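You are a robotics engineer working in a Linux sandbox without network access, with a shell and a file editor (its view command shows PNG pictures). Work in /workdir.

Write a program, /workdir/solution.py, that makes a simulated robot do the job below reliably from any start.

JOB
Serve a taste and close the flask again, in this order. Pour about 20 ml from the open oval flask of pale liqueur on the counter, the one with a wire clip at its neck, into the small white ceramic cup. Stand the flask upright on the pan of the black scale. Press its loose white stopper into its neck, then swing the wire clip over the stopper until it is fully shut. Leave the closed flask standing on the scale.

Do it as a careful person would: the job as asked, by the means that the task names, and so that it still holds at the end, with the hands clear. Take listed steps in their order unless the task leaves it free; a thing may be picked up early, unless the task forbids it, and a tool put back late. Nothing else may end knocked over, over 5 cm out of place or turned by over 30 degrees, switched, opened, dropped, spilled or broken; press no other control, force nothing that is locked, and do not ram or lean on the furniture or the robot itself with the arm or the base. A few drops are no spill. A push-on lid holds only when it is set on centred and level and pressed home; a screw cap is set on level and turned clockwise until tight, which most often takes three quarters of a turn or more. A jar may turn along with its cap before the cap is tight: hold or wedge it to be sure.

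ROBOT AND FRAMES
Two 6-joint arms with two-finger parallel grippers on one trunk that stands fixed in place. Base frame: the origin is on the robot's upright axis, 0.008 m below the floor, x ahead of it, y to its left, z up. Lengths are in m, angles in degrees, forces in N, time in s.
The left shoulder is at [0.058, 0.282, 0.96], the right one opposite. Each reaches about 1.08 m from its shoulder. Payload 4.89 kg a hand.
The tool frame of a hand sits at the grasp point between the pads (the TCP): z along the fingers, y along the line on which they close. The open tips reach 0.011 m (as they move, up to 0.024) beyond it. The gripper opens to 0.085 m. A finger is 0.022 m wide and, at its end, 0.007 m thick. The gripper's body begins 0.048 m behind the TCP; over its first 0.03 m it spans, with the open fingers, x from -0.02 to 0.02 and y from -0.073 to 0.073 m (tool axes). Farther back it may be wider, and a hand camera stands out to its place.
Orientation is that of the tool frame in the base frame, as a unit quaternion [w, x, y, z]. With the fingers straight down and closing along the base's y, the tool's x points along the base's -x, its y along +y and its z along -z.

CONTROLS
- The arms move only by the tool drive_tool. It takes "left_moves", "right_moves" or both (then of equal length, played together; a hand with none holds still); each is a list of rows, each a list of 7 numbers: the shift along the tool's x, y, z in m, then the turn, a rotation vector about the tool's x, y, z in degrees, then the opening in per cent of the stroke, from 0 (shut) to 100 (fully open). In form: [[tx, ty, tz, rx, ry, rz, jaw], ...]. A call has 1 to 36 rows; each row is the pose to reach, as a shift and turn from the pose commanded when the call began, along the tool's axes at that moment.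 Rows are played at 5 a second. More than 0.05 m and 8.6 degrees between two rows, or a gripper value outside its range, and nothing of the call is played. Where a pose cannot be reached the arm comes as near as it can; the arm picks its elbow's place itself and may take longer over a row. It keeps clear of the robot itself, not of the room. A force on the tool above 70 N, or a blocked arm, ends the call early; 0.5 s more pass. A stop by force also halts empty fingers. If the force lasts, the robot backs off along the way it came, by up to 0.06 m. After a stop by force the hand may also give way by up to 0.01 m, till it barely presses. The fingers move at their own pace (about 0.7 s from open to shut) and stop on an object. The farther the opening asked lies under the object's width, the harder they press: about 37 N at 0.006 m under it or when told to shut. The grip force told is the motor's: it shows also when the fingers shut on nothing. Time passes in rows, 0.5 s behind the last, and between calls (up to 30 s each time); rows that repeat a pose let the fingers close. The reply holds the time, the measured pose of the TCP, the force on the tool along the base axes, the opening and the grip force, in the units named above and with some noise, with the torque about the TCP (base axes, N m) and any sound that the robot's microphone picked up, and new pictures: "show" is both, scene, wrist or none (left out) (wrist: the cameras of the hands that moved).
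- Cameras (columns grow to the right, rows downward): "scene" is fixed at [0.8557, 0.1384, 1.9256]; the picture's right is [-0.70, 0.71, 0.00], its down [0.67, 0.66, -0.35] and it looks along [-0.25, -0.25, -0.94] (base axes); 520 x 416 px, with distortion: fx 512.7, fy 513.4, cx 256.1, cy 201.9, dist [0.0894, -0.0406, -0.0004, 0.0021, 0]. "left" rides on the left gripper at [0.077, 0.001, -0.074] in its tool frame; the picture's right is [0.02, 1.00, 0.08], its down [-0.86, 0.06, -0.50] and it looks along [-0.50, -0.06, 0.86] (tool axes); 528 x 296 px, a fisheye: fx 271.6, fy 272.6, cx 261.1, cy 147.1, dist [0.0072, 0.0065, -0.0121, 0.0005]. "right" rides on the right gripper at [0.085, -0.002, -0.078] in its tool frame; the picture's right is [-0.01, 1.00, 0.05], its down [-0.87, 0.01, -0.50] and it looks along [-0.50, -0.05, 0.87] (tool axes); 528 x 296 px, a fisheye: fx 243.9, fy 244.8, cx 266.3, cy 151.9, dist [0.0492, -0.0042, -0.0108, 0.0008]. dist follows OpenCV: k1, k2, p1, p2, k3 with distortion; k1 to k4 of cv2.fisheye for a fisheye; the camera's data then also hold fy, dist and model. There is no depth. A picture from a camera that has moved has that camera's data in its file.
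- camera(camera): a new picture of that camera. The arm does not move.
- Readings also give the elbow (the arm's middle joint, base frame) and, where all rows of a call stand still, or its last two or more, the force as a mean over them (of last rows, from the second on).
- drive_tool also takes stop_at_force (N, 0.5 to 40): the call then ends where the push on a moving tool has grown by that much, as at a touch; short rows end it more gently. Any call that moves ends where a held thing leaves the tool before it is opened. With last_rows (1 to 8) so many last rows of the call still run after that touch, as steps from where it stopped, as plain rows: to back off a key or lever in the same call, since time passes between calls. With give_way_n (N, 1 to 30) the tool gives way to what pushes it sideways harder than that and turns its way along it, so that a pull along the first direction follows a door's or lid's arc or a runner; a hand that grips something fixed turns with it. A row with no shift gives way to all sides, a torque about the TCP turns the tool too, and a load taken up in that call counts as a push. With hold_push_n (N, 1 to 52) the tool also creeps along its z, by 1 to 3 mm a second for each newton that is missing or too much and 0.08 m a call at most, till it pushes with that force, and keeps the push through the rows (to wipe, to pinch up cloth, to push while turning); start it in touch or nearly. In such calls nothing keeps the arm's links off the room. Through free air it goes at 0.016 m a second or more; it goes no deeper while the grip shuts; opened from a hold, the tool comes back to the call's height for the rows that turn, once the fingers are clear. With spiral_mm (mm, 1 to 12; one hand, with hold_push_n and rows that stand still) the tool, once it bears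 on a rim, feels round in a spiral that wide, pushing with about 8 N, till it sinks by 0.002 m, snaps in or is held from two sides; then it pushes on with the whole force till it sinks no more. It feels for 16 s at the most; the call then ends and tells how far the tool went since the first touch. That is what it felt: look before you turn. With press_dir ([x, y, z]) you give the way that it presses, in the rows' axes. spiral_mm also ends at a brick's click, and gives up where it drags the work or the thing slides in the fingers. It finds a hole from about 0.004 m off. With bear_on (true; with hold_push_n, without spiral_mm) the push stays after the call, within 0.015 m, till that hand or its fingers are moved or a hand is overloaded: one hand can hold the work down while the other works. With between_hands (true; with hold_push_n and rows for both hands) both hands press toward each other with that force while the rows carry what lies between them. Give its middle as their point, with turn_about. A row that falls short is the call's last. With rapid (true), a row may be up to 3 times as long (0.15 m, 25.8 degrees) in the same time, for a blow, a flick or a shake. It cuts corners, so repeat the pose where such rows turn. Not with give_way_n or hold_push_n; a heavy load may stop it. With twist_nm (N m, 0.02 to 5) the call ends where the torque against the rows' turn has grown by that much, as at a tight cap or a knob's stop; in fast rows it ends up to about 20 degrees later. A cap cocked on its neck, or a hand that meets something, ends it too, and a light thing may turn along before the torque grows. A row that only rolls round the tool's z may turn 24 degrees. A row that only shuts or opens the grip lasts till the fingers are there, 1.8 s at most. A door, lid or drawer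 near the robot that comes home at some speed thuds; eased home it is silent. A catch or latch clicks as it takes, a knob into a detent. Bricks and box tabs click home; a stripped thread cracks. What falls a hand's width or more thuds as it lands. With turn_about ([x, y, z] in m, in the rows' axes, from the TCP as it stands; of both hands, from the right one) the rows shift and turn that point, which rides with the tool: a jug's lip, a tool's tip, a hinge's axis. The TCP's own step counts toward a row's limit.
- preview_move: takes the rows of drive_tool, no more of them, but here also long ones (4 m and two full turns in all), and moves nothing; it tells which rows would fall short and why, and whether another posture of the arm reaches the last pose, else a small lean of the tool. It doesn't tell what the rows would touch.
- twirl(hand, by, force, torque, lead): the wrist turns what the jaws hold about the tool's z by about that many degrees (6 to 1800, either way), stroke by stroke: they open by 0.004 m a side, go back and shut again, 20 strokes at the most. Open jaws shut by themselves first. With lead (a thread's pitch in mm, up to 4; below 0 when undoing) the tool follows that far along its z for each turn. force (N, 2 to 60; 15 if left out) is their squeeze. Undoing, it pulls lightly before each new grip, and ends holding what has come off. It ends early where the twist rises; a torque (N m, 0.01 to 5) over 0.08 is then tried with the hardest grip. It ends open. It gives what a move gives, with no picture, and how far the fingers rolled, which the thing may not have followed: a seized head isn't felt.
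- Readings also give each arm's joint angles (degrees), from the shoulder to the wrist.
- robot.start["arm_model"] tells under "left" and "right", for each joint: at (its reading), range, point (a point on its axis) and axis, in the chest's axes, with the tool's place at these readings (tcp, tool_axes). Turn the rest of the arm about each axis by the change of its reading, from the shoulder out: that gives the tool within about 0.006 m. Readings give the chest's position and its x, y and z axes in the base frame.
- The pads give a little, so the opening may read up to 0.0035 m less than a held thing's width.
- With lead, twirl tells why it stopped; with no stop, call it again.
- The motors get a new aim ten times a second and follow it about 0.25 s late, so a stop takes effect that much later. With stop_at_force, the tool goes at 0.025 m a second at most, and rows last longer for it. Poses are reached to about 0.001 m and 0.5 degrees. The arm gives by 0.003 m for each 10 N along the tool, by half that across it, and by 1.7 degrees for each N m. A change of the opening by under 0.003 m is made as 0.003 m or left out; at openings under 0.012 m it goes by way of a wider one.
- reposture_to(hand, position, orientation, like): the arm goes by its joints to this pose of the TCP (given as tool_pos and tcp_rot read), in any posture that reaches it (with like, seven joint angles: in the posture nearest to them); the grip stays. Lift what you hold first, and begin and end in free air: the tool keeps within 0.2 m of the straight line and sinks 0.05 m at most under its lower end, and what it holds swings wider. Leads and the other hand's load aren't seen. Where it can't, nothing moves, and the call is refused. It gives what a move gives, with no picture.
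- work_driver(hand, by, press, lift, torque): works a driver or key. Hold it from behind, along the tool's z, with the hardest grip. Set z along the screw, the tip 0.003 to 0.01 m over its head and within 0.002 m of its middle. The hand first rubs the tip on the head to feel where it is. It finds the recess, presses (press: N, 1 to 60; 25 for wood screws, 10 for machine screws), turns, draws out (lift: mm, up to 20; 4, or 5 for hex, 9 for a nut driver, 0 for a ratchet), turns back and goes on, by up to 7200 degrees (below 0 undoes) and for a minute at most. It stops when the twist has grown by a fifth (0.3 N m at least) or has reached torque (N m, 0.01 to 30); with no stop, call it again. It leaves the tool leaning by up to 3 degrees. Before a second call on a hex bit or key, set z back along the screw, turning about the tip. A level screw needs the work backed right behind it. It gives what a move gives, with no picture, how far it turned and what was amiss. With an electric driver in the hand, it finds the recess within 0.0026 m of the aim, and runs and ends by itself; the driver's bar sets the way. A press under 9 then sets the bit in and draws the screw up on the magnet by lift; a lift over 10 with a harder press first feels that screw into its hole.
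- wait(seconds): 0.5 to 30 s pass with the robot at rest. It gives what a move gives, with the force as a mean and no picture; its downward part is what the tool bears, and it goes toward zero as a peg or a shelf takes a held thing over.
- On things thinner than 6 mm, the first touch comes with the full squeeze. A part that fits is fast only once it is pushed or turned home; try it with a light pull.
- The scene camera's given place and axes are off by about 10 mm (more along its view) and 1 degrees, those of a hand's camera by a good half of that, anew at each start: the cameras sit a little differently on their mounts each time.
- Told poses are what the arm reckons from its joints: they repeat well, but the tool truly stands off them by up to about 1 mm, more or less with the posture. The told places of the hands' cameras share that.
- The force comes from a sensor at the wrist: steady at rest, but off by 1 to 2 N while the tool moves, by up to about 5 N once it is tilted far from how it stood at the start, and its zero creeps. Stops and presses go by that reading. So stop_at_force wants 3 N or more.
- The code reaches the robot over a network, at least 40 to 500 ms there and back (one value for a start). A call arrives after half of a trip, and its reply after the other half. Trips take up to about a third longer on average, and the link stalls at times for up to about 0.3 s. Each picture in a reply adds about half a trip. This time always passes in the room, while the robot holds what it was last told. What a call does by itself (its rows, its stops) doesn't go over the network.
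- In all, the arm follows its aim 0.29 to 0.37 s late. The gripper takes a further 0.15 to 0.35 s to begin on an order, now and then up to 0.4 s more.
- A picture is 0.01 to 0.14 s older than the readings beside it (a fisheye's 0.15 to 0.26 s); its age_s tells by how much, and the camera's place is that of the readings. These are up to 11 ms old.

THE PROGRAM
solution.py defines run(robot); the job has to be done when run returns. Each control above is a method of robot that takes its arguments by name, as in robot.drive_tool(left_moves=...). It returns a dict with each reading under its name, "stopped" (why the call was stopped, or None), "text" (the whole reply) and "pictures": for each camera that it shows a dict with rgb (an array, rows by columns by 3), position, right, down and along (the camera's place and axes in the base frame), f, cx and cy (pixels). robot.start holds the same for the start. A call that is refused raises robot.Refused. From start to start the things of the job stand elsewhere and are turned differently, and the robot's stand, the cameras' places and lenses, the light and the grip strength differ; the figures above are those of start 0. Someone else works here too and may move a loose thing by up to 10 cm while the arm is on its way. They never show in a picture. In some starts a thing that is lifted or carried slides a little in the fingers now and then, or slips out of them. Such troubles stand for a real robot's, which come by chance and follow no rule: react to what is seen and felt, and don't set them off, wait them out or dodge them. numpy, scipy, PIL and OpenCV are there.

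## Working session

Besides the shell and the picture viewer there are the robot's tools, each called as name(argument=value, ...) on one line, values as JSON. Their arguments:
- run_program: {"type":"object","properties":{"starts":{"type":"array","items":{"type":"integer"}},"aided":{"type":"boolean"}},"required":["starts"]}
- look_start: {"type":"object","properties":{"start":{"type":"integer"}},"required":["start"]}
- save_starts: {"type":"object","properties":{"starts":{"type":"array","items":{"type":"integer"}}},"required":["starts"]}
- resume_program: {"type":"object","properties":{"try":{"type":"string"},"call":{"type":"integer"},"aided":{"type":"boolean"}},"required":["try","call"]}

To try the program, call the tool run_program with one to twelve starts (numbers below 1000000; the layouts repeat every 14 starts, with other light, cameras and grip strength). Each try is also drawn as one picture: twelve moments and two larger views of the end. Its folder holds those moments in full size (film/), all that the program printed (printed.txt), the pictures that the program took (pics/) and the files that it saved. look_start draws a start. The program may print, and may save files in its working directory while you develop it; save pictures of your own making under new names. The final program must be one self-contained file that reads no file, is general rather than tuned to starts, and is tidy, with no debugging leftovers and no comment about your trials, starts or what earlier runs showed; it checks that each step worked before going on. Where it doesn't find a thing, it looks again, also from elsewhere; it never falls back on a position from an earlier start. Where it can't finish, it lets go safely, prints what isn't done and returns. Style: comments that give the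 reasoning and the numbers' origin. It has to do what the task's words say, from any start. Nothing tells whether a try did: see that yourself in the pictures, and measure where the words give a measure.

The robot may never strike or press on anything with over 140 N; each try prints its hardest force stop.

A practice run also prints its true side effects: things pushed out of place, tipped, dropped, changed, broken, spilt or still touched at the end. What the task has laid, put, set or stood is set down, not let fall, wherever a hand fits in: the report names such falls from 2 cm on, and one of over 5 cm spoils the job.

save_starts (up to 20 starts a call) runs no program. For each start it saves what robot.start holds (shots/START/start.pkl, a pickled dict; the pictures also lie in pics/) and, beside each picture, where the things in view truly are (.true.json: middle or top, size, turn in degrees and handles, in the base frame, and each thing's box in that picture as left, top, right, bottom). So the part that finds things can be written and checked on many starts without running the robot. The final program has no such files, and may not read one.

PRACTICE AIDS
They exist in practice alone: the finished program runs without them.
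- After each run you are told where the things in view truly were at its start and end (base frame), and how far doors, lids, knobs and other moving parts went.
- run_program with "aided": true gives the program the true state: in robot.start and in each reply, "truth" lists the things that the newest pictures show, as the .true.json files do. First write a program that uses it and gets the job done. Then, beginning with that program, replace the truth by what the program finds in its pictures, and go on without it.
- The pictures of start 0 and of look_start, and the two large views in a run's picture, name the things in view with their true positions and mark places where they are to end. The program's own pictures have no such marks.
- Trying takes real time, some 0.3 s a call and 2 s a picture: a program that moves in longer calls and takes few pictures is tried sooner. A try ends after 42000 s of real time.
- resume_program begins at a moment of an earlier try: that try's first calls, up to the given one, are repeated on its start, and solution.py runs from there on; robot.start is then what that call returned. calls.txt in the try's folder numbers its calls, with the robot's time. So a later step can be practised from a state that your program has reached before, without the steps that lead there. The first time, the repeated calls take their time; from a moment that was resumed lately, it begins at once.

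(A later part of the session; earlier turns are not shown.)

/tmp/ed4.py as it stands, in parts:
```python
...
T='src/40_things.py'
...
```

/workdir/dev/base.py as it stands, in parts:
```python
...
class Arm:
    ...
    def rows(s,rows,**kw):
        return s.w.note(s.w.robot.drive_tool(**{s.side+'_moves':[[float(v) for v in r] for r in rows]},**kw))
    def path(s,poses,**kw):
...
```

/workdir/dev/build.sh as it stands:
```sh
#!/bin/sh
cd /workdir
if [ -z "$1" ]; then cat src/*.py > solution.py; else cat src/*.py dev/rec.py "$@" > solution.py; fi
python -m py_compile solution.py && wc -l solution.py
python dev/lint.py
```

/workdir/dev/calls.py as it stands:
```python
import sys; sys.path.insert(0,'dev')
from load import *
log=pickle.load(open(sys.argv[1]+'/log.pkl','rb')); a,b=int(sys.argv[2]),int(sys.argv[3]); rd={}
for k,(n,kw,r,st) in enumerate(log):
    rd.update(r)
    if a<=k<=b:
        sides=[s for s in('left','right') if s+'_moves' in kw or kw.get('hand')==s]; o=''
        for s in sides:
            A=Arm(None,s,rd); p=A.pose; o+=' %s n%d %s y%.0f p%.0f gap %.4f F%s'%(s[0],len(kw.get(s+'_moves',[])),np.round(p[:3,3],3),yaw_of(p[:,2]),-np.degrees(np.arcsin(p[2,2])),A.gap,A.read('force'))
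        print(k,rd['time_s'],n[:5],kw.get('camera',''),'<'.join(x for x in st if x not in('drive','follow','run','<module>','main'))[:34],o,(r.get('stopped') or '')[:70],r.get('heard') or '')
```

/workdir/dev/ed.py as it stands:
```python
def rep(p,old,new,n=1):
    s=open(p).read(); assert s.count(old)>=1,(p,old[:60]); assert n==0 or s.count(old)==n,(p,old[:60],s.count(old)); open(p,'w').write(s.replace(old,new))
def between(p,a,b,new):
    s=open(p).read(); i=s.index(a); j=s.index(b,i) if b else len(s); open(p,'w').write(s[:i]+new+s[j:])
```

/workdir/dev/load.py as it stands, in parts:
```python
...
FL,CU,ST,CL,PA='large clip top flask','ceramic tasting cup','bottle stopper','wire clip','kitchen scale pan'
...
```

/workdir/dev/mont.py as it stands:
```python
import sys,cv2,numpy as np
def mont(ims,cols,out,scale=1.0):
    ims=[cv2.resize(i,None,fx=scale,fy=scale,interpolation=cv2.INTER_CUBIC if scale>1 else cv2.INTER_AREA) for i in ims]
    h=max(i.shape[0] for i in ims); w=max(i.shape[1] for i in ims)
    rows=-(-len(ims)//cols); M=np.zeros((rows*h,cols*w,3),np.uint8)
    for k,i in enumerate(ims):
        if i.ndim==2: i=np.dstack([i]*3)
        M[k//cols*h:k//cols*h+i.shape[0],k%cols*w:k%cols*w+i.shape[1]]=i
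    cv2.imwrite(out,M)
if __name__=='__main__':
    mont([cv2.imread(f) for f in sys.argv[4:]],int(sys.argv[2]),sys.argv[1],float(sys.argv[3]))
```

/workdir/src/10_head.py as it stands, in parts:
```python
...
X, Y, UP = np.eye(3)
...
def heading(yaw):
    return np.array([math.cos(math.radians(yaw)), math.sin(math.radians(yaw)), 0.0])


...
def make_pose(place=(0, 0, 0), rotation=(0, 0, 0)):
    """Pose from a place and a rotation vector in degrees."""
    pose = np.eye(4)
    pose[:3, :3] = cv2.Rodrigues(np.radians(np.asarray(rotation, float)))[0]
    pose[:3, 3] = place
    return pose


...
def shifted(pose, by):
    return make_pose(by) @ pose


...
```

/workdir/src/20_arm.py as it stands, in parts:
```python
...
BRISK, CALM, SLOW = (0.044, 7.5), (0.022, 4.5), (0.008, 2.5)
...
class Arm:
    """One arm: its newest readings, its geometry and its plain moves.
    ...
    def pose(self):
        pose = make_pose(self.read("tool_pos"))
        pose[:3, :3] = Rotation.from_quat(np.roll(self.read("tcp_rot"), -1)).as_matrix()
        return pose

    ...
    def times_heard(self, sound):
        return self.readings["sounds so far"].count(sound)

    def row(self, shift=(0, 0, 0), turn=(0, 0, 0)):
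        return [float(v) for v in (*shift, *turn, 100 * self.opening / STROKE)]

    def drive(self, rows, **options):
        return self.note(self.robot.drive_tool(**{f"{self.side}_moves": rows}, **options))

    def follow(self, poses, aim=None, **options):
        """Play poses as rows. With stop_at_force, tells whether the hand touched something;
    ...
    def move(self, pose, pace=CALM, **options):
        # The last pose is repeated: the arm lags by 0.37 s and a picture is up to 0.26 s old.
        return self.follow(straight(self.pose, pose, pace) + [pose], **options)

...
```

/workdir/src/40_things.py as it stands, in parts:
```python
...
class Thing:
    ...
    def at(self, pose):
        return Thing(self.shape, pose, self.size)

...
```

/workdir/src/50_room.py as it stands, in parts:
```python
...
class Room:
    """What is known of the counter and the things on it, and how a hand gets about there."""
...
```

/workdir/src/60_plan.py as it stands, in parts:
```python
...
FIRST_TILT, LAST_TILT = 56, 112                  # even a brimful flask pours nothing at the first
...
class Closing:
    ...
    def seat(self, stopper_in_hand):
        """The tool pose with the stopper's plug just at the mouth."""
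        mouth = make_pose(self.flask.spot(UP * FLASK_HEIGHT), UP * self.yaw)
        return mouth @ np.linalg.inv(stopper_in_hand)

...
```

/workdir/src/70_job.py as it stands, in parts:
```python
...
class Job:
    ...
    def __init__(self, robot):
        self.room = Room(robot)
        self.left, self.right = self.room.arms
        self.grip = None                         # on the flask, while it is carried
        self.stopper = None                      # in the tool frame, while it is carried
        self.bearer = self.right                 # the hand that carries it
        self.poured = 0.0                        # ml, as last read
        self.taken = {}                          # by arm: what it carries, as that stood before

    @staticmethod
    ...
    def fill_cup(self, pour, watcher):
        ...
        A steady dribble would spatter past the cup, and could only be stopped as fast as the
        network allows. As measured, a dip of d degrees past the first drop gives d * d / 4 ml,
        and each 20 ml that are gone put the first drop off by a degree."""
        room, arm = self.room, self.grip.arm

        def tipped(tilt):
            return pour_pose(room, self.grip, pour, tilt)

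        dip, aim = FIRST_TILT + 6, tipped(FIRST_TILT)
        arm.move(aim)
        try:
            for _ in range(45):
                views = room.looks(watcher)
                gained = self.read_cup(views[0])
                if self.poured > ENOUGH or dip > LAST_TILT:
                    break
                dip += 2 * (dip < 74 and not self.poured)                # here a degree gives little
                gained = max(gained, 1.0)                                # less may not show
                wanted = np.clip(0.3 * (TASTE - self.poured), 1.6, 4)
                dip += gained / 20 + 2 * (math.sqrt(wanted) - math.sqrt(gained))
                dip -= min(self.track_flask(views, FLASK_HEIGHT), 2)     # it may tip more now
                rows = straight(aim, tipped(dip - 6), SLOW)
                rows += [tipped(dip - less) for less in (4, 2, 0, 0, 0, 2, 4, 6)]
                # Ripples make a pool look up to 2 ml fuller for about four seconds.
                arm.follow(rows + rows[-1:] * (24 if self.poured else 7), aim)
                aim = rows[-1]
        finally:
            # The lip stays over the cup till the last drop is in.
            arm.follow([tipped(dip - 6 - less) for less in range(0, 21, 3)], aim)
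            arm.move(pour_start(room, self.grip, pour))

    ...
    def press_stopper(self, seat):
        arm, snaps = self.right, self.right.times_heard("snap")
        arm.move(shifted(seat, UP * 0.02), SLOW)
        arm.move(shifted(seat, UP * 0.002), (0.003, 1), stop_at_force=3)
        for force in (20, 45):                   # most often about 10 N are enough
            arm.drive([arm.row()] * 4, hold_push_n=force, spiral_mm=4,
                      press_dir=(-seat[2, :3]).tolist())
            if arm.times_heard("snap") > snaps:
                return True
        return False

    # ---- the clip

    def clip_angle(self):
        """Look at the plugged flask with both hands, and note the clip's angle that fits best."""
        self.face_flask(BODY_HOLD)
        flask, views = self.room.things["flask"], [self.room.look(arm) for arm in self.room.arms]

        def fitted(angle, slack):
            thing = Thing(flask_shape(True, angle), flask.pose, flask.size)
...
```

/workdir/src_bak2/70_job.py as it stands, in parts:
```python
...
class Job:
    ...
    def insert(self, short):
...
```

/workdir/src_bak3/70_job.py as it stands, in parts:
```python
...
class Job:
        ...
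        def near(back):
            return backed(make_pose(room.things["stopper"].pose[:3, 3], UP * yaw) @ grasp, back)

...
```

View /workdir/pics/m.png

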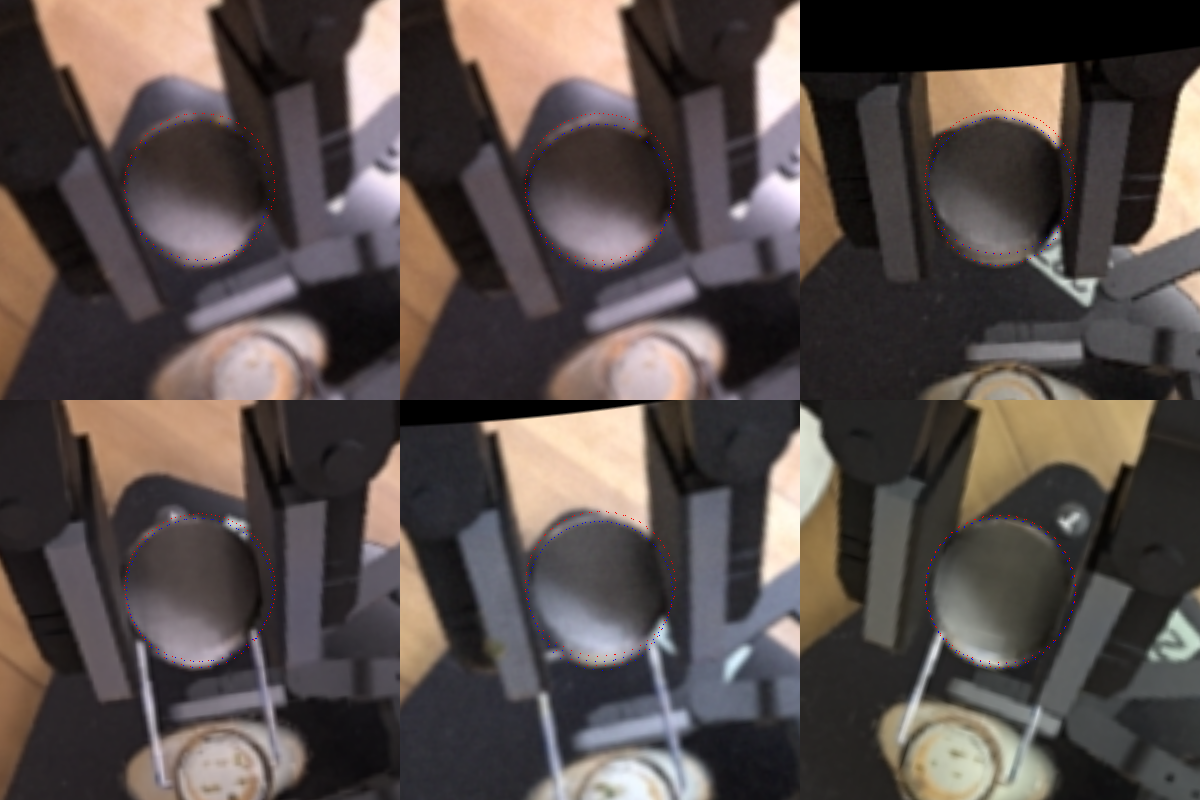

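```bash
cd /workdir && export OMP_NUM_THREADS=1 && cat > /tmp/p1.py <<'EOF'
import sys,re; sys.path.insert(0,'dev')
from load import *
for d in sys.argv[1:]:
    log=pickle.load(open(d+'/log.pkl','rb')); T={}; t0=0
    for k,(n,kw,r,st) in enumerate(log):
        for th in r.get('truth') or []: T[th['name']]=th
        if 'press_stopper' in st and ('hold_push_n' in kw or 'stop_at_force' in kw):
            txt=[l for l in r['text'].split('\n') if not re.match(r'(left|right|chest|time|truth)',l)]
            print(d[-7:],k,'%.0fs'%(r['time_s']-t0),kw.get('hold_push_n'),np.round((np.array(T[ST]['centre'])-T[FL]['centre'])*1000-[0,0,93.5]),T[ST]['tilt'],np.round(r['right_force']),r.get('heard'),' '.join(txt)[:230] if 'hold_push_n' in kw else '')
        t0=r.get('time_s',t0)
EOF
python /tmp/p1.py runs/031* | cut -c1-300
```

```text
start44 180 3s None [ 0. -1. 10.] 0 [-0.  2. -0.] None 
start44 181 2s 20 [0. 0. 0.] 0 [-1.  2.  1.] snap the right tool went since the first touch: [0.0001, -0.0001, 0.0002] heard: snap stopped in row 4 (right hand): it sank and bears again, or is held from two sides; the commanded pose is now the measured one
start49 207 3s None [1. 0. 8.] 0 [-1.  2. -0.] None 
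start49 208 2s 20 [ 0.  0. -0.] 0 [-0.  2.  0.] snap the right tool went since the first touch: [-0.0004, 0.0, 0.0002] heard: snap stopped in row 4 (right hand): it sank and bears again, or is held from two sides; the commanded pose is now the measured one
start50 363 3s None [-1.  0.  8.] 1 [-0. -0.  0.] None 
start50 364 4s 20 [0. 0. 0.] 0 [ 0. -0.  2.] snap the right tool went since the first touch: [0.0002, 0.0003, -0.0021] heard: snap stopped in row 4 (right hand): it sank and bears again, or is held from two sides; the commanded pose is now the measured one
start51 180 3s None [ 0.  1. 14.] 1 [1. 0. 0.] None 
start51 181 18s 20 [0. 0. 2.] 1 [3. 0. 8.] None the right tool went since the first touch: [-0.0003, -0.0005, -0.0012]
start51 182 17s 45 [-1.  0.  0.] 1 [2. 2. 6.] None the right tool went since the first touch: [-0.0002, -0.0004, -0.0008]
start51 226 3s None [ 0.  0. 14.] 1 [1. 1. 0.] None 
start51 227 3s 20 [ 0.  0. -0.] 0 [1. 0. 2.] snap the right tool went since the first touch: [-0.0003, -0.0001, 0.0001] heard: snap stopped in row 4 (right hand): it sank and bears again, or is held from two sides; the commanded pose is now the measured one
start52 222 3s None [ 2.  0. 14.] 0 [1. 0. 2.] None 
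start52 223 6s 20 [ 0. -1.  0.] 1 [0. 1. 4.] snap the right tool went since the first touch: [-0.0019, -0.0013, -0.0059] heard: snap stopped in row 4 (right hand): it sank and bears again, or is held from two sides; the commanded pose is now the measured one
start53 178 3s None [ 1.  0. 12.] 2 [ 1. -0.  0.] None 
start53 179 3s 20 [0. 0. 0.] 0 [-1. -0.  1.] snap the right tool went since the first touch: [-0.0009, 0.0005, -0.0008] heard: snap stopped in row 4 (right hand): it sank and bears again, or is held from two sides; the commanded pose is now the measured one
start54 216 3s None [ 0. -1. 13.] 1 [-0. -0.  1.] None 
start54 217 3s 20 [0. 0. 1.] 0 [-0.  0.  2.] snap the right tool went since the first touch: [0.0, -0.0003, -0.0005] heard: snap stopped in row 4 (right hand): it sank and bears again, or is held from two sides; the commanded pose is now the measured one
start55 174 3s None [ 0.  1. 10.] 0 [ 1. -2.  1.] None 
start55 175 6s 20 [-1.  0. -0.] 1 [ 0. -2.  2.] snap the right tool went since the first touch: [-0.0015, -0.0026, -0.0061] heard: snap stopped in row 4 (right hand): it sank and bears again, or is held from two sides; the commanded pose is now the measured one
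start56 179 3s None [ 0.  1. 12.] 0 [1. 0. 2.] None 
start56 180 4s 20 [0. 0. 0.] 0 [2. 0. 2.] snap the right tool went since the first touch: [-0.0002, -0.0006, -0.001] heard: snap stopped in row 4 (right hand): it sank and bears again, or is held from two sides; the commanded pose is now the measured one
start57 169 3s None [ 2. -1. 11.] 1 [-1. -0. -1.] None 
start57 170 3s 20 [ 0.  0. -1.] 0 [-3.  1.  2.] snap the right tool went since the first touch: [-0.001, -0.0008, 0.0001] heard: snap stopped in row 4 (right hand): it sank and bears again, or is held from two sides; the commanded pose is now the measured one
start59 169 3s None [2. 2. 9.] 0 [0. 0. 0.] None 
start59 170 6s 20 [ 0.  0. -1.] 0 [1. 1. 2.] snap the right tool went since the first touch: [-0.0019, -0.0021, -0.006] heard: snap stopped in row 4 (right hand): it sank and bears again, or is held from two sides; the commanded pose is now the measured one
start60 246 3s None [-1.  1. 10.] 0 [-0. -0.  0.] None 
start60 247 6s 20 [-1. -1.  0.] 1 [-1. -0.  2.] None the right tool went since the first touch: [0.0, -0.0025, -0.0053] stopped in row 4 (right hand): it sank and bears again, or is held from two sides; the commanded pose is now the measured one
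start60 248 11s 45 [0. 0. 0.] 0 [0. 0. 3.] snap the right tool went since the first touch: [0.0012, 0.0011, -0.0006] heard: snap stopped in row 4 (right hand): it sank and bears again, or is held from two sides; the commanded pose is now the measured one
```

```bash
cd /workdir && export OMP_NUM_THREADS=1 && cat > /tmp/s1.py <<'EOF'
import sys,re; sys.path.insert(0,'dev')
from load import *
for d in sys.argv[1:]:
    log=pickle.load(open(d+'/log.pkl','rb')); T={}; out=[]; rd={}; last=None
    for k,(n,kw,r,st) in enumerate(log):
        rd.update(r)
        for th in r.get('truth') or []: T[th['name']]=th
        if 'swing_clip' in st:
            if n=='wait': free=np.array(r['right_mean force']); out.append('\n   ')
            elif 'nudge' in st and rd['right_finger_gap']<0.04:
                F=np.array(r['right_force'])-free; a=T[CL]['now']; R=make_pose(rotation=UP*T[FL]['yaw'])[:3,:3]@make_pose(rotation=X*a)[:3,:3]; f=F@R
                out.append('%d:%d/%d'%(a,-f[1],f[2]))
            elif 'clasp' in st and rd['right_finger_gap']<0.04: out.append('gap %.1f F %.0f'%(rd['right_finger_gap']*1000,rd['right_grip_force']))
    print(d[-7:],' '.join(out).strip())
EOF
python /tmp/s1.py runs/031* | cut -c1-300
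```

```text
start44 gap 32.3 F 16 79:3/0 71:3/0 64:2/0 56:2/1 48:3/0 42:4/0 33:5/0 22:4/1 14:4/0 9:3/0 5:4/-2 5:6/0 4:8/0 4:11/0 4:12/2 4:5/0
start49 gap 32.5 F 17 84:5/0 76:8/0 64:4/1 58:5/1 50:5/0 46:8/0 39:9/0 31:9/1 25:9/0 19:9/0 12:8/0 5:8/0 5:9/1 4:11/2 4:14/0 4:6/0
start50 gap 32.7 F 18 77:3/0 66:3/0 56:3/-1 47:2/-1 37:1/-2 26:1/-3 16:1/-4 7:1/-5 4:3/-4 3:5/-4 1:6/-3 0:8/-1 0:10/-1 0:12/-1 0:4/-1
start51 gap 32.4 F 20 83:5/0 82:10/0 74:10/1 60:6/0 53:8/0 48:10/1 44:11/1 39:13/2 35:13/1 32:14/2 29:15/3 28:5/3 
    gap 32.8 F 13 24:6/0 21:7/0 17:8/0 11:7/0 5:6/1 5:8/0 5:11/2 5:13/3 5:8/2
start52 gap 32.5 F 18 84:6/0 76:6/0 64:4/0 58:5/0 51:5/0 45:7/0 39:8/1 33:9/1 28:9/1 21:9/0 14:8/0 7:7/0 4:9/0 4:12/0 3:14/0 3:6/0
start53 gap 32.8 F 17 84:7/0 82:11/1 53:3/-2 52:8/-1 48:9/-1 24:4/-5 19:6/-5 5:4/-6 5:7/-5 4:8/-4 4:11/-4 4:13/-4 3:16/-1 4:6/0
start54 gap 32.8 F 23 82:6/0 73:6/0 61:5/-1 47:3/-1 39:3/-2 28:2/-2 21:3/-3 11:3/-4 6:3/-3 5:4/-1 5:6/-3 5:9/-1 5:11/-1 4:14/1 5:6/0
start55 gap 32.6 F 14 81:5/0 68:4/0 59:4/0 50:5/-2 40:3/-1 31:2/-1 20:3/-2 12:3/-3 7:3/-2 5:4/-2 5:7/-2 5:9/-1 5:12/0 5:14/1 5:6/-1
start56 gap 32.8 F 17 75:3/0 62:3/-2 52:2/-2 42:3/-3 31:1/-2 20:2/-3 9:0/-4 5:3/-5 5:5/-4 5:6/-4 4:8/-3 4:9/-1 4:9/0 4:9/0 4:9/0 4:9/1 5:4/2
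start57 gap 32.9 F 16 84:6/0 78:8/0 55:4/-2 52:7/0 44:6/-1 27:4/-4 18:4/-5 8:3/-5 5:4/-5 5:7/-3 5:10/-3 4:12/-1 5:5/-2
start59 gap 32.8 F 18 83:6/0 75:6/0 62:5/0 53:6/0 39:3/-1 31:4/-2 22:3/-2 14:4/-3 11:5/-2 6:5/-2 5:7/-3 5:8/-2 5:9/-1 5:11/0 4:13/3 4:7/0
start60 gap 32.4 F 20 82:6/0 78:0/1 77:0/2 70:3/1 62:4/1 54:4/2 48:4/2 43:7/2 35:8/1 30:7/2 24:7/2 18:7/1 12:7/1 6:7/0 5:9/0 5:11/2 4:5/2
```

```bash
cd /workdir && export OMP_NUM_THREADS=1 && cat > /tmp/ed3.py <<'EOF'
import sys; sys.path.insert(0,'dev')
from ed import *
J='src/70_job.py'
between(J,'        for force in (20, 45): ','    # ---- the clip','''        # The spiral finds the mouth, but doesn't push on a plug that has dropped straight into it.
        for force, feeling in itertools.product((20, 45), ({"spiral_mm": 4}, {})):
            arm.drive([arm.row()] * 8, hold_push_n=force, press_dir=(-seat[2, :3]).tolist(),
                      **feeling)
            if arm.times_heard("snap") > snaps:  # most often at about 10 N
                return True
        return False

''')
rep(J,'''        self.poured = 0.0                        # ml, as last read
''','''        self.poured = 0.0                        # ml, as last read
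        self.last_dip = 0.0                      # the tilt at which pouring left off
''')
rep(J,'dip, aim = FIRST_TILT + 6, tipped(FIRST_TILT)','dip, aim = max(FIRST_TILT + 6, self.last_dip - 4), tipped(FIRST_TILT)')
rep(J,'''                aim = rows[-1]
''','''                aim, self.last_dip = rows[-1], dip
''')
rep(J,'''            arm.follow([tipped(dip - 6 - less) for less in range(0, 21, 3)], aim)
''','''            arm.move(tipped(min(dip - 24, FIRST_TILT)), SLOW)
''')
EOF
python /tmp/ed3.py; cat > dev/t_moved.py <<'EOF'
import sys; sys.path.insert(0,'dev')
from load import *
for d in sys.argv[1:]:
    if not os.path.exists(d+'/log.pkl'): continue
    log=pickle.load(open(d+'/log.pkl','rb')); rd={}; last={}; out=[]; near={}
    for k,(n,kw,r,st) in enumerate(log):
        rd.update(r)
        for nm,p in last.items():
            if min(math.dist(rd[s+'_tool_pos'],p) for s in('left','right'))<0.05 or (nm==ST and math.dist(p,last.get(FL,p+1))<0.096 and p[2]>1): near[nm]=k
        for t in r.get('truth') or []:
            nm,p=t['name'],np.array(t.get('centre',t.get('top')))
            if nm in last and nm!=CL and math.dist(p,last[nm])>0.004 and nm not in near: out.append('%d:%s %s %s'%(k,nm,[x for x in st if x not in('drive','follow','move')][:2],np.round((p-last[nm])*1000)))
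            last[nm]=p
    if out: print(d,'; '.join(out[:4]))
EOF
python dev/t_moved.py runs/01[6-9]* runs/02* runs/03* | cut -c1-250
```

```text
runs/016_start0 6:certificate card ['run', '<module>'] [  25. -140.    0.]; 7:certificate card ['run', '<module>'] [-25. 140.   0.]; 7:certificate card ['run', '<module>'] [  25. -140.    0.]; 10:certificate card ['run', '<module>'] [-25. 140.   0.]
runs/016_start1 6:certificate card ['run', '<module>'] [  18. -141.    0.]; 7:certificate card ['run', '<module>'] [-18. 141.   0.]; 7:certificate card ['run', '<module>'] [  18. -141.    0.]; 10:certificate card ['run', '<module>'] [-18. 141.   0.]
runs/016_start2 8:certificate card ['run', '<module>'] [   3. -141.    0.]; 9:certificate card ['run', '<module>'] [ -3. 141.   0.]; 9:certificate card ['run', '<module>'] [   3. -141.    0.]; 10:certificate card ['run', '<module>'] [ -3. 141.   0.]
runs/016_start3 10:certificate card ['run', '<module>'] [  11. -141.    0.]; 11:certificate card ['run', '<module>'] [-11. 141.   0.]; 11:certificate card ['run', '<module>'] [  11. -141.    0.]; 21:certificate card ['run', '<module>'] [-11. 141.   0
runs/016_start4 6:certificate card ['run', '<module>'] [  10. -141.    0.]; 7:certificate card ['run', '<module>'] [-10. 141.   0.]; 7:certificate card ['run', '<module>'] [  10. -141.    0.]; 10:certificate card ['run', '<module>'] [-10. 141.   0.]
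runs/016_start5 6:certificate card ['run', '<module>'] [  30. -138.    0.]; 7:certificate card ['run', '<module>'] [-30. 138.   0.]; 7:certificate card ['run', '<module>'] [  30. -138.    0.]; 10:certificate card ['run', '<module>'] [-30. 138.   0.]
runs/016_start6 6:certificate card ['run', '<module>'] [  30. -138.    0.]; 7:certificate card ['run', '<module>'] [-30. 138.   0.]; 7:certificate card ['run', '<module>'] [  30. -138.    0.]; 10:certificate card ['run', '<module>'] [-30. 138.   0.]
runs/017_start10 6:certificate card ['run', '<module>'] [  25. -139.    0.]; 7:certificate card ['run', '<module>'] [-25. 139.   0.]; 7:certificate card ['run', '<module>'] [  25. -139.    0.]; 10:certificate card ['run', '<module>'] [-25. 139.   0.]
runs/017_start11 6:certificate card ['run', '<module>'] [  36. -136.    0.]; 7:certificate card ['run', '<module>'] [-36. 136.   0.]; 7:certificate card ['run', '<module>'] [  36. -136.    0.]; 10:certificate card ['run', '<module>'] [-36. 136.   0.]
runs/017_start12 8:certificate card ['run', '<module>'] [  15. -140.    0.]; 8:certificate card ['run', '<module>'] [-15. 140.   0.]; 9:certificate card ['run', '<module>'] [  15. -140.    0.]; 9:certificate card ['run', '<module>'] [-15. 140.   0.]
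runs/017_start13 6:certificate card ['run', '<module>'] [  34. -137.    0.]; 7:certificate card ['run', '<module>'] [-34. 137.   0.]; 7:certificate card ['run', '<module>'] [  34. -137.    0.]; 10:certificate card ['run', '<module>'] [-34. 137.   0.]
runs/017_start7 6:certificate card ['run', '<module>'] [  28. -139.    0.]; 7:certificate card ['run', '<module>'] [-28. 139.   0.]; 7:certificate card ['run', '<module>'] [  28. -139.    0.]; 10:certificate card ['run', '<module>'] [-28. 139.   0.]
runs/017_start8 6:certificate card ['run', '<module>'] [  33. -138.    0.]; 7:certificate card ['run', '<module>'] [-33. 138.   0.]; 7:certificate card ['run', '<module>'] [  33. -138.    0.]; 10:certificate card ['run', '<module>'] [-33. 138.   0.]
runs/017_start9 10:certificate card ['run', '<module>'] [   5. -141.    0.]; 11:certificate card ['run', '<module>'] [ -5. 141.   0.]; 11:certificate card ['run', '<module>'] [   5. -141.    0.]; 17:screw cap ['run', '<module>'] [  -81. -1038.   -55.
runs/018_start0 6:certificate card ['visit', 'survey'] [  25. -140.    0.]; 7:certificate card ['look', 'survey'] [-25. 140.   0.]; 7:certificate card ['look', 'survey'] [  25. -140.    0.]; 10:certificate card ['visit', 'survey'] [-25. 140.   0.]
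runs/018_start5 6:certificate card ['visit', 'survey'] [  30. -138.    0.]; 7:certificate card ['look', 'survey'] [-30. 138.   0.]; 7:certificate card ['look', 'survey'] [  30. -138.    0.]; 10:certificate card ['visit', 'survey'] [-30. 138.   0.]
runs/019_start15 6:certificate card ['visit', 'survey'] [  18. -141.    0.]; 7:certificate card ['look', 'survey'] [-18. 141.   0.]; 7:certificate card ['look', 'survey'] [  18. -141.    0.]; 10:certificate card ['visit', 'survey'] [-18. 141.   0.]
runs/019_start16 8:certificate card ['visit', 'survey'] [   3. -141.    0.]; 9:certificate card ['look', 'survey'] [ -3. 141.   0.]; 9:certificate card ['look', 'survey'] [   3. -141.    0.]; 10:certificate card ['visit', 'survey'] [ -3. 141.   0.]
runs/019_start18 6:certificate card ['visit', 'survey'] [  10. -141.    0.]; 7:certificate card ['look', 'survey'] [-10. 141.   0.]; 7:certificate card ['look', 'survey'] [  10. -141.    0.]; 10:certificate card ['visit', 'survey'] [-10. 141.   0.]
runs/019_start21 6:certificate card ['visit', 'survey'] [  28. -139.    0.]; 7:certificate card ['look', 'survey'] [-28. 139.   0.]; 7:certificate card ['look', 'survey'] [  28. -139.    0.]; 10:certificate card ['visit', 'survey'] [-28. 139.   0.]
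runs/020_start15 0:certificate card [] [  18. -141.    0.]; 1:certificate card ['force', '_restore'] [-18. 141.   0.]; 1:certificate card ['force', '_restore'] [  18. -141.    0.]; 2:certificate card ['look', '_body'] [-18. 141.   0.]
runs/021_start15 0:certificate card [] [  18. -141.    0.]; 1:certificate card ['force', '_restore'] [-18. 141.   0.]; 1:certificate card ['force', '_restore'] [  18. -141.    0.]; 2:certificate card ['carry', 'fill_cup'] [-18. 141.   0.]
runs/022_start15 0:certificate card [] [-18. 141.   0.]; 0:screw cap [] [  25. -126.    0.]; 1:screw cap ['force', '_restore'] [-25. 126.   0.]; 1:certificate card ['force', '_restore'] [  18. -141.    0.]
runs/023_start15 6:certificate card ['visit', 'survey'] [  18. -141.    0.]; 7:certificate card ['look', 'survey'] [-18. 141.   0.]; 7:certificate card ['look', 'survey'] [  18. -141.    0.]; 10:certificate card ['visit', 'survey'] [-18. 141.   0.]
runs/023_start16 8:certificate card ['visit', 'survey'] [   3. -141.    0.]; 9:certificate card ['look', 'survey'] [ -3. 141.   0.]; 9:certificate card ['look', 'survey'] [   3. -141.    0.]; 10:certificate card ['visit', 'survey'] [ -3. 141.   0.]
runs/023_start18 6:certificate card ['visit', 'survey'] [  10. -141.    0.]; 7:certificate card ['look', 'survey'] [-10. 141.   0.]; 7:certificate card ['look', 'survey'] [  10. -141.    0.]; 10:certificate card ['visit', 'survey'] [-10. 141.   0.]
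runs/023_start21 6:certificate card ['visit', 'survey'] [  28. -139.    0.]; 7:certificate card ['look', 'survey'] [-28. 139.   0.]; 7:certificate card ['look', 'survey'] [  28. -139.    0.]; 10:certificate card ['visit', 'survey'] [-28. 139.   0.]
runs/024_start14 6:certificate card ['visit', 'survey'] [  25. -140.    0.]; 7:certificate card ['look', 'survey'] [-25. 140.   0.]; 7:certificate card ['look', 'survey'] [  25. -140.    0.]; 10:certificate card ['visit', 'survey'] [-25. 140.   0.]
runs/024_start18 6:certificate card ['visit', 'survey'] [  10. -141.    0.]; 7:certificate card ['look', 'survey'] [-10. 141.   0.]; 7:certificate card ['look', 'survey'] [  10. -141.    0.]; 10:certificate card ['visit', 'survey'] [-10. 141.   0.]
runs/024_start20 6:certificate card ['visit', 'survey'] [  30. -138.    0.]; 7:certificate card ['look', 'survey'] [-30. 138.   0.]; 7:certificate card ['look', 'survey'] [  30. -138.    0.]; 10:certificate card ['visit', 'survey'] [-30. 138.   0.]
runs/024_start21 6:certificate card ['visit', 'survey'] [  28. -139.    0.]; 7:certificate card ['look', 'survey'] [-28. 139.   0.]; 7:certificate card ['look', 'survey'] [  28. -139.    0.]; 10:certificate card ['visit', 'survey'] [-28. 139.   0.]
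runs/024_start24 6:certificate card ['visit', 'survey'] [  25. -139.    0.]; 7:certificate card ['look', 'survey'] [-25. 139.   0.]; 7:certificate card ['look', 'survey'] [  25. -139.    0.]; 10:certificate card ['visit', 'survey'] [-25. 139.   0.]
runs/024_start26 8:certificate card ['visit', 'survey'] [  15. -140.    0.]; 8:certificate card ['visit', 'survey'] [-15. 140.   0.]; 9:certificate card ['look', 'survey'] [  15. -140.    0.]; 9:certificate card ['look', 'survey'] [-15. 140.   0.]
runs/025_start21 6:certificate card ['visit', 'survey'] [  28. -139.    0.]; 7:certificate card ['look', 'survey'] [-28. 139.   0.]; 7:certificate card ['look', 'survey'] [  28. -139.    0.]; 10:certificate card ['visit', 'survey'] [-28. 139.   0.]
runs/025_start26 8:certificate card ['visit', 'survey'] [  15. -140.    0.]; 8:certificate card ['visit', 'survey'] [-15. 140.   0.]; 9:certificate card ['look', 'survey'] [  15. -140.    0.]; 9:certificate card ['look', 'survey'] [-15. 140.   0.]
runs/025_start29 6:certificate card ['visit', 'survey'] [  18. -141.    0.]; 7:certificate card ['look', 'survey'] [-18. 141.   0.]; 7:certificate card ['look', 'survey'] [  18. -141.    0.]; 10:certificate card ['visit', 'survey'] [-18. 141.   0.]
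runs/025_start31 10:certificate card ['visit', 'survey'] [  11. -141.    0.]; 11:certificate card ['look', 'survey'] [-11. 141.   0.]; 11:certificate card ['look', 'survey'] [  11. -141.    0.]; 21:certificate card ['visit', 'survey'] [-11. 141.   0.
runs/025_start34 6:certificate card ['visit', 'survey'] [  30. -138.    0.]; 7:certificate card ['look', 'survey'] [-30. 138.   0.]; 7:certificate card ['look', 'survey'] [  30. -138.    0.]; 10:certificate card ['visit', 'survey'] [-30. 138.   0.]
runs/028_start26 8:certificate card ['visit', 'survey'] [  15. -140.    0.]; 8:certificate card ['visit', 'survey'] [-15. 140.   0.]; 9:certificate card ['look', 'survey'] [  15. -140.    0.]; 9:certificate card ['look', 'survey'] [-15. 140.   0.]
runs/028_start29 6:certificate card ['visit', 'survey'] [  18. -141.    0.]; 7:certificate card ['look', 'survey'] [-18. 141.   0.]; 7:certificate card ['look', 'survey'] [  18. -141.    0.]; 10:certificate card ['visit', 'survey'] [-18. 141.   0.]
runs/028_start31 10:certificate card ['visit', 'survey'] [  11. -141.    0.]; 11:certificate card ['look', 'survey'] [-11. 141.   0.]; 11:certificate card ['look', 'survey'] [  11. -141.    0.]; 21:certificate card ['visit', 'survey'] [-11. 141.   0.
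runs/028_start36 6:certificate card ['visit', 'survey'] [  33. -138.    0.]; 7:certificate card ['look', 'survey'] [-33. 138.   0.]; 7:certificate card ['look', 'survey'] [  33. -138.    0.]; 10:certificate card ['visit', 'survey'] [-33. 138.   0.]
runs/029_start40 8:certificate card ['visit', 'survey'] [  15. -140.    0.]; 8:certificate card ['visit', 'survey'] [-15. 140.   0.]; 9:certificate card ['look', 'survey'] [  15. -140.    0.]; 9:certificate card ['look', 'survey'] [-15. 140.   0.]
runs/029_start41 6:certificate card ['visit', 'survey'] [  34. -137.    0.]; 7:certificate card ['look', 'survey'] [-34. 137.   0.]; 7:certificate card ['look', 'survey'] [  34. -137.    0.]; 10:certificate card ['visit', 'survey'] [-34. 137.   0.]
runs/029_start43 6:certificate card ['visit', 'survey'] [  18. -141.    0.]; 7:certificate card ['look', 'survey'] [-18. 141.   0.]; 7:certificate card ['look', 'survey'] [  18. -141.    0.]; 10:certificate card ['visit', 'survey'] [-18. 141.   0.]
runs/029_start44 8:certificate card ['visit', 'survey'] [   3. -141.    0.]; 9:certificate card ['look', 'survey'] [ -3. 141.   0.]; 9:certificate card ['look', 'survey'] [   3. -141.    0.]; 10:certificate card ['visit', 'survey'] [ -3. 141.   0.]
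runs/030_start43 6:certificate card ['visit', 'survey'] [  18. -141.    0.]; 7:certificate card ['look', 'survey'] [-18. 141.   0.]; 7:certificate card ['look', 'survey'] [  18. -141.    0.]; 10:certificate card ['visit', 'survey'] [-18. 141.   0.]
runs/030_start44 8:certificate card ['visit', 'survey'] [   3. -141.    0.]; 9:certificate card ['look', 'survey'] [ -3. 141.   0.]; 9:certificate card ['look', 'survey'] [   3. -141.    0.]; 10:certificate card ['visit', 'survey'] [ -3. 141.   0.]
runs/030_start46 6:certificate card ['visit', 'survey'] [  10. -141.    0.]; 7:certificate card ['look', 'survey'] [-10. 141.   0.]; 7:certificate card ['look', 'survey'] [  10. -141.    0.]; 10:certificate card ['visit', 'survey'] [-10. 141.   0.]
runs/030_start47 6:certificate card ['visit', 'survey'] [  30. -138.    0.]; 7:certificate card ['look', 'survey'] [-30. 138.   0.]; 7:certificate card ['look', 'survey'] [  30. -138.    0.]; 10:certificate card ['visit', 'survey'] [-30. 138.   0.]
runs/030_start48 6:certificate card ['visit', 'survey'] [  30. -138.    0.]; 7:certificate card ['look', 'survey'] [-30. 138.   0.]; 7:certificate card ['look', 'survey'] [  30. -138.    0.]; 10:certificate card ['visit', 'survey'] [-30. 138.   0.]
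runs/031_start44 8:certificate card ['visit', 'survey'] [   3. -141.    0.]; 9:certificate card ['look', 'survey'] [ -3. 141.   0.]; 9:certificate card ['look', 'survey'] [   3. -141.    0.]; 10:certificate card ['visit', 'survey'] [ -3. 141.   0.]
runs/031_start49 6:certificate card ['visit', 'survey'] [  28. -139.    0.]; 7:certificate card ['look', 'survey'] [-28. 139.   0.]; 7:certificate card ['look', 'survey'] [  28. -139.    0.]; 10:certificate card ['visit', 'survey'] [-28. 139.   0.]
runs/031_start50 6:certificate card ['visit', 'survey'] [  33. -138.    0.]; 7:certificate card ['look', 'survey'] [-33. 138.   0.]; 7:certificate card ['look', 'survey'] [  33. -138.    0.]; 10:certificate card ['visit', 'survey'] [-33. 138.   0.]
runs/031_start51 10:certificate card ['visit', 'survey'] [   5. -141.    0.]; 11:certificate card ['look', 'survey'] [ -5. 141.   0.]; 11:certificate card ['look', 'survey'] [   5. -141.    0.]; 17:screw cap ['visit', 'survey'] [  -81. -1038.   -55.]
runs/031_start52 6:certificate card ['visit', 'survey'] [  25. -139.    0.]; 7:certificate card ['look', 'survey'] [-25. 139.   0.]; 7:certificate card ['look', 'survey'] [  25. -139.    0.]; 10:certificate card ['visit', 'survey'] [-25. 139.   0.]
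runs/031_start53 6:certificate card ['visit', 'survey'] [  36. -136.    0.]; 7:certificate card ['look', 'survey'] [-36. 136.   0.]; 7:certificate card ['look', 'survey'] [  36. -136.    0.]; 10:certificate card ['visit', 'survey'] [-36. 136.   0.]
runs/031_start54 8:certificate card ['visit', 'survey'] [  15. -140.    0.]; 8:certificate card ['visit', 'survey'] [-15. 140.   0.]; 9:certificate card ['look', 'survey'] [  15. -140.    0.]; 9:certificate card ['look', 'survey'] [-15. 140.   0.]
runs/031_start55 6:certificate card ['visit', 'survey'] [  34. -137.    0.]; 7:certificate card ['look', 'survey'] [-34. 137.   0.]; 7:certificate card ['look', 'survey'] [  34. -137.    0.]; 10:certificate card ['visit', 'survey'] [-34. 137.   0.]
runs/031_start56 6:certificate card ['visit', 'survey'] [  25. -140.    0.]; 7:certificate card ['look', 'survey'] [-25. 140.   0.]; 7:certificate card ['look', 'survey'] [  25. -140.    0.]; 10:certificate card ['visit', 'survey'] [-25. 140.   0.]
runs/031_start57 6:certificate card ['visit', 'survey'] [  18. -141.    0.]; 7:certificate card ['look', 'survey'] [-18. 141.   0.]; 7:certificate card ['look', 'survey'] [  18. -141.    0.]; 10:certificate card ['visit', 'survey'] [-18. 141.   0.]
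runs/031_start59 10:certificate card ['visit', 'survey'] [  11. -141.    0.]; 11:certificate card ['look', 'survey'] [-11. 141.   0.]; 11:certificate card ['look', 'survey'] [  11. -141.    0.]; 21:certificate card ['visit', 'survey'] [-11. 141.   0.
runs/031_start60 6:certificate card ['visit', 'survey'] [  10. -141.    0.]; 7:certificate card ['look', 'survey'] [-10. 141.   0.]; 7:certificate card ['look', 'survey'] [  10. -141.    0.]; 10:certificate card ['visit', 'survey'] [-10. 141.   0.]
```

```bash
cd /workdir && export OMP_NUM_THREADS=1 && sed -i "s/if nm in last and nm!=CL and/if nm in last and nm in(FL,CU,ST,PA) and/" dev/t_moved.py && python dev/t_moved.py runs/01[6-9]* runs/02* runs/03* | cut -c1-200 | head -20; ls -d runs/01[6-9]* runs/02* runs/03* | sed 's/.*start//' | sort -u | wc -l
```

```text
runs/023_start21 33:ceramic tasting cup ['lift_flask', 'take_flask'] [ 0. -8.  3.]; 36:ceramic tasting cup ['nudge', 'lift_flask'] [ 2.  8. -3.]; 76:ceramic tasting cup ['travel', 'set_flask_down'] [ 
runs/024_start26 46:ceramic tasting cup ['travel', 'pour'] [ 18. -52.   0.]
44
```

```bash
cd /workdir && export OMP_NUM_THREADS=1 && python dev/calls.py runs/024_start26 43 50 | cut -c1-200; tail -5 runs/024_start26/printed.txt | cut -c1-300; ls runs/024_start26; cat > /tmp/q.py <<'EOF'
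import sys; sys.path.insert(0,'dev')
from load import *
log=pickle.load(open('runs/024_start26/log.pkl','rb')); rd={}
for k,(n,kw,r,st) in enumerate(log[:49]):
    for s in('left','right'):
        if k>40 and s+'_moves' in kw:
            P=[Arm(None,s,rd).pose@make_pose(x[:3],x[3:6]) for x in kw[s+'_moves']]; print(k,s,len(P),np.round([p[:3,3] for p in P[::8]],2).tolist())
    rd.update(r)
    if k>40: print('   ',k,r['time_s'],[(t['centre'],t['yaw']) for t in r.get('truth') or [] if t['name']==CU])
EOF
python /tmp/q.py
```

```text
43 113.2 camer right look<inspect_grip<lift_flask<hold_   
44 118.3 drive  travel<pour<succeeds<_main  r n13 [0.48  0.036 0.988] y75 p18 gap 0.0332 F[ 1.9 -0.5 -3.1]  
45 119.8 drive  grip<pour<succeeds<_main  l n3 [0.481 0.32  1.201] y-25 p25 gap 0.0852 F[-2.4 -0.1 -0.3]  
46 124.9 drive  travel<pour<succeeds<_main  l n20 [0.607 0.095 0.982] y-136 p53 gap 0.0852 F[ 1.  -1.   0.2]  
47 124.9 camer left look<looks<pour<succeeds<_main   
48 124.9 camer scene look<looks<pour<succeeds<_main   
49 127.2 drive  grip<recover<succeeds<_main  r n3 [0.48  0.036 0.988] y75 p18 gap 0.0332 F[ 1.9 -0.5 -3.1]  
50 129.5 drive  move<withdraw<recover<succeeds<_ma  l n7 [0.642 0.128 1.046] y-136 p53 gap 0.0852 F[ 1.1 -1.5  0.2]  
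Trouble: the cup is not where it was.
Trouble: the left hand fell short of its aim.
Trouble: the cup is not where it was.
Trouble: the left hand fell short of its aim.
Not done: pouring the taste, standing the flask on the scale, pressing the stopper in, shutting the clip, leaving the closed flask.
cal.pkl
calls.txt
debug.txt
film
film.png
fits.pkl
log.pkl
pics
printed.txt
solution.py
state25.pkl
state48.pkl
state54.pkl
state59.pkl
state65.pkl
state70.pkl
state76.pkl
state81.pkl
state87.pkl
state92.pklTraceback (most recent call last):
  File "/tmp/q.py", line 9, in <module>
    if k>40: print('   ',k,r['time_s'],[(t['centre'],t['yaw']) for t in r.get('truth') or [] if t['name']==CU])
                           ~^^^^^^^^^^
KeyError: 'time_s'
```

```bash
cd /workdir && export OMP_NUM_THREADS=1 && sed -i "s/r\['time_s'\]/rd['time_s']/" /tmp/q.py && python /tmp/q.py | cut -c1-200; python dev/calls.py runs/028_start26 44 50 | cut -c1-150;  grep -h "find cup\|confirm cup" runs/02[458]_start26/debug.txt | head -12
```

```text
    41 108.6 [([0.58, 0.057, 0.876], 160.0)]
42 left 16 [[0.71, 0.08, 1.16], [0.56, 0.24, 1.19]]
    42 113.2 [([0.58, 0.057, 0.876], 160.0)]
    43 113.2 [([0.58, 0.057, 0.876], 160.0)]
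44 right 13 [[0.59, -0.07, 0.98], [0.5, 0.02, 0.99]]
    44 118.3 [([0.58, 0.057, 0.876], 160.0)]
45 left 3 [[0.48, 0.32, 1.2]]
    45 119.8 [([0.58, 0.057, 0.876], 160.0)]
46 left 20 [[0.48, 0.32, 1.2], [0.54, 0.22, 1.1], [0.6, 0.1, 0.99]]
    46 124.9 [([0.598, 0.005, 0.876], 159.0)]
    47 124.9 [([0.598, 0.005, 0.876], 159.0)]
    48 124.9 [([0.598, 0.005, 0.876], 159.0)]
44 108.9 drive  travel<pour<succeeds<_main  r n8 [ 0.518 -0.023  0.988] y115 p18 gap 0.0332 F[ 0.6 -0.9 -3.9]  
45 110.4 drive  grip<pour<succeeds<_main  l n3 [0.479 0.32  1.2  ] y-25 p25 gap 0.0852 F[-2.5  0.7 -0.1]  
46 114.1 drive  travel<pour<succeeds<_main  l n13 [0.525 0.108 0.97 ] y-56 p40 gap 0.0852 F[-2.2 -1.   1.8]  
47 114.1 camer left look<looks<pour<succeeds<_main   
48 114.1 camer scene look<looks<pour<succeeds<_main   
49 120.0 drive  move<fill_cup<pour<succeeds<_main  r n21 [ 0.516 -0.024  0.938] y142 p31 gap 0.0332 F[-1.1 -1.7 -2.7]  
50 120.0 camer left look<fill_cup<pour<succeeds<_main   
25 find cup sup 0.50 size 0.999 err [1.2 0.7 0.8] tilt 0.0/0
48 confirm cup sup 0.02 moved 4.9 0.0 err [-15.6  47.9   0.8] tilt 0.0/0
59 confirm cup sup 0.02 moved 5.4 0.0 err [-14.   48.1   0.8] tilt 0.0/0
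70 confirm cup sup 0.01 moved 3.4 0.0 err [-15.3  55.8   0.8] tilt 0.0/0
81 confirm cup sup 0.01 moved 2.3 0.0 err [-15.4  54.5   0.8] tilt 0.0/0
92 confirm cup sup 0.01 moved 1.9 0.0 err [-15.4  54.1   0.8] tilt 0.0/0
25 find cup sup 0.51 size 0.999 err [1.7 0.3 0.4] tilt 0.0/0
124 confirm cup sup 0.57 moved 0.4 0.0 err [ 1.7 -0.1  0.4] tilt 0.0/0
25 find cup sup 0.51 size 1.000 err [1.  0.8 0.7] tilt 0.0/0
48 confirm cup sup 0.60 moved 1.7 0.0 err [-0.3 -0.3  0.7] tilt 0.0/0
```

```bash
cd /workdir && export OMP_NUM_THREADS=1 && cat dev/x_lie.py; cat > dev/x_move.py <<'EOF'
_c0=Room.confirm; _seen=[]
def _c1(self,name,views):
    _seen.append(name); rng=np.random.default_rng(int(self.counter*1e6)+len(_seen))
    if (name,_seen.count(name)) in(('flask',2),('cup',1),('stopper',1)):
        t=self.things[name]; self.things[name]=t.at(shifted(t.pose,heading(rng.uniform(0,360))*rng.uniform(0.03,0.1)))
    return _c0(self,name,views)
Room.confirm=_c1
EOF
dev/build.sh dev/x_move.py dev/x_lie.py
```

```text
_DROPS=[0.035]
_p=Job.hold_stopper_upright
def _h(job):
    _p(job)
    if _DROPS:
        room,arm=job.room,job.right; rng=np.random.default_rng(int(room.counter*1e6)); _DROPS.pop()
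        arm.move(arm.pose@make_pose(rotation=(rng.uniform(-12,12),rng.uniform(-15,15),rng.uniform(-25,25))))
        arm.drive([arm.row((0,0,0)),[0,0,0,0,0,0,33],[0,0,0,0,0,0,33],[0,0,0,0,0,0,33]]); arm.nudge(UP*0.05)
        raise Trouble('test drop')
Job.hold_stopper_upright=_h
_run=run
def run(robot): _main(robot,_run)
1912 solution.py
12 long lines
```

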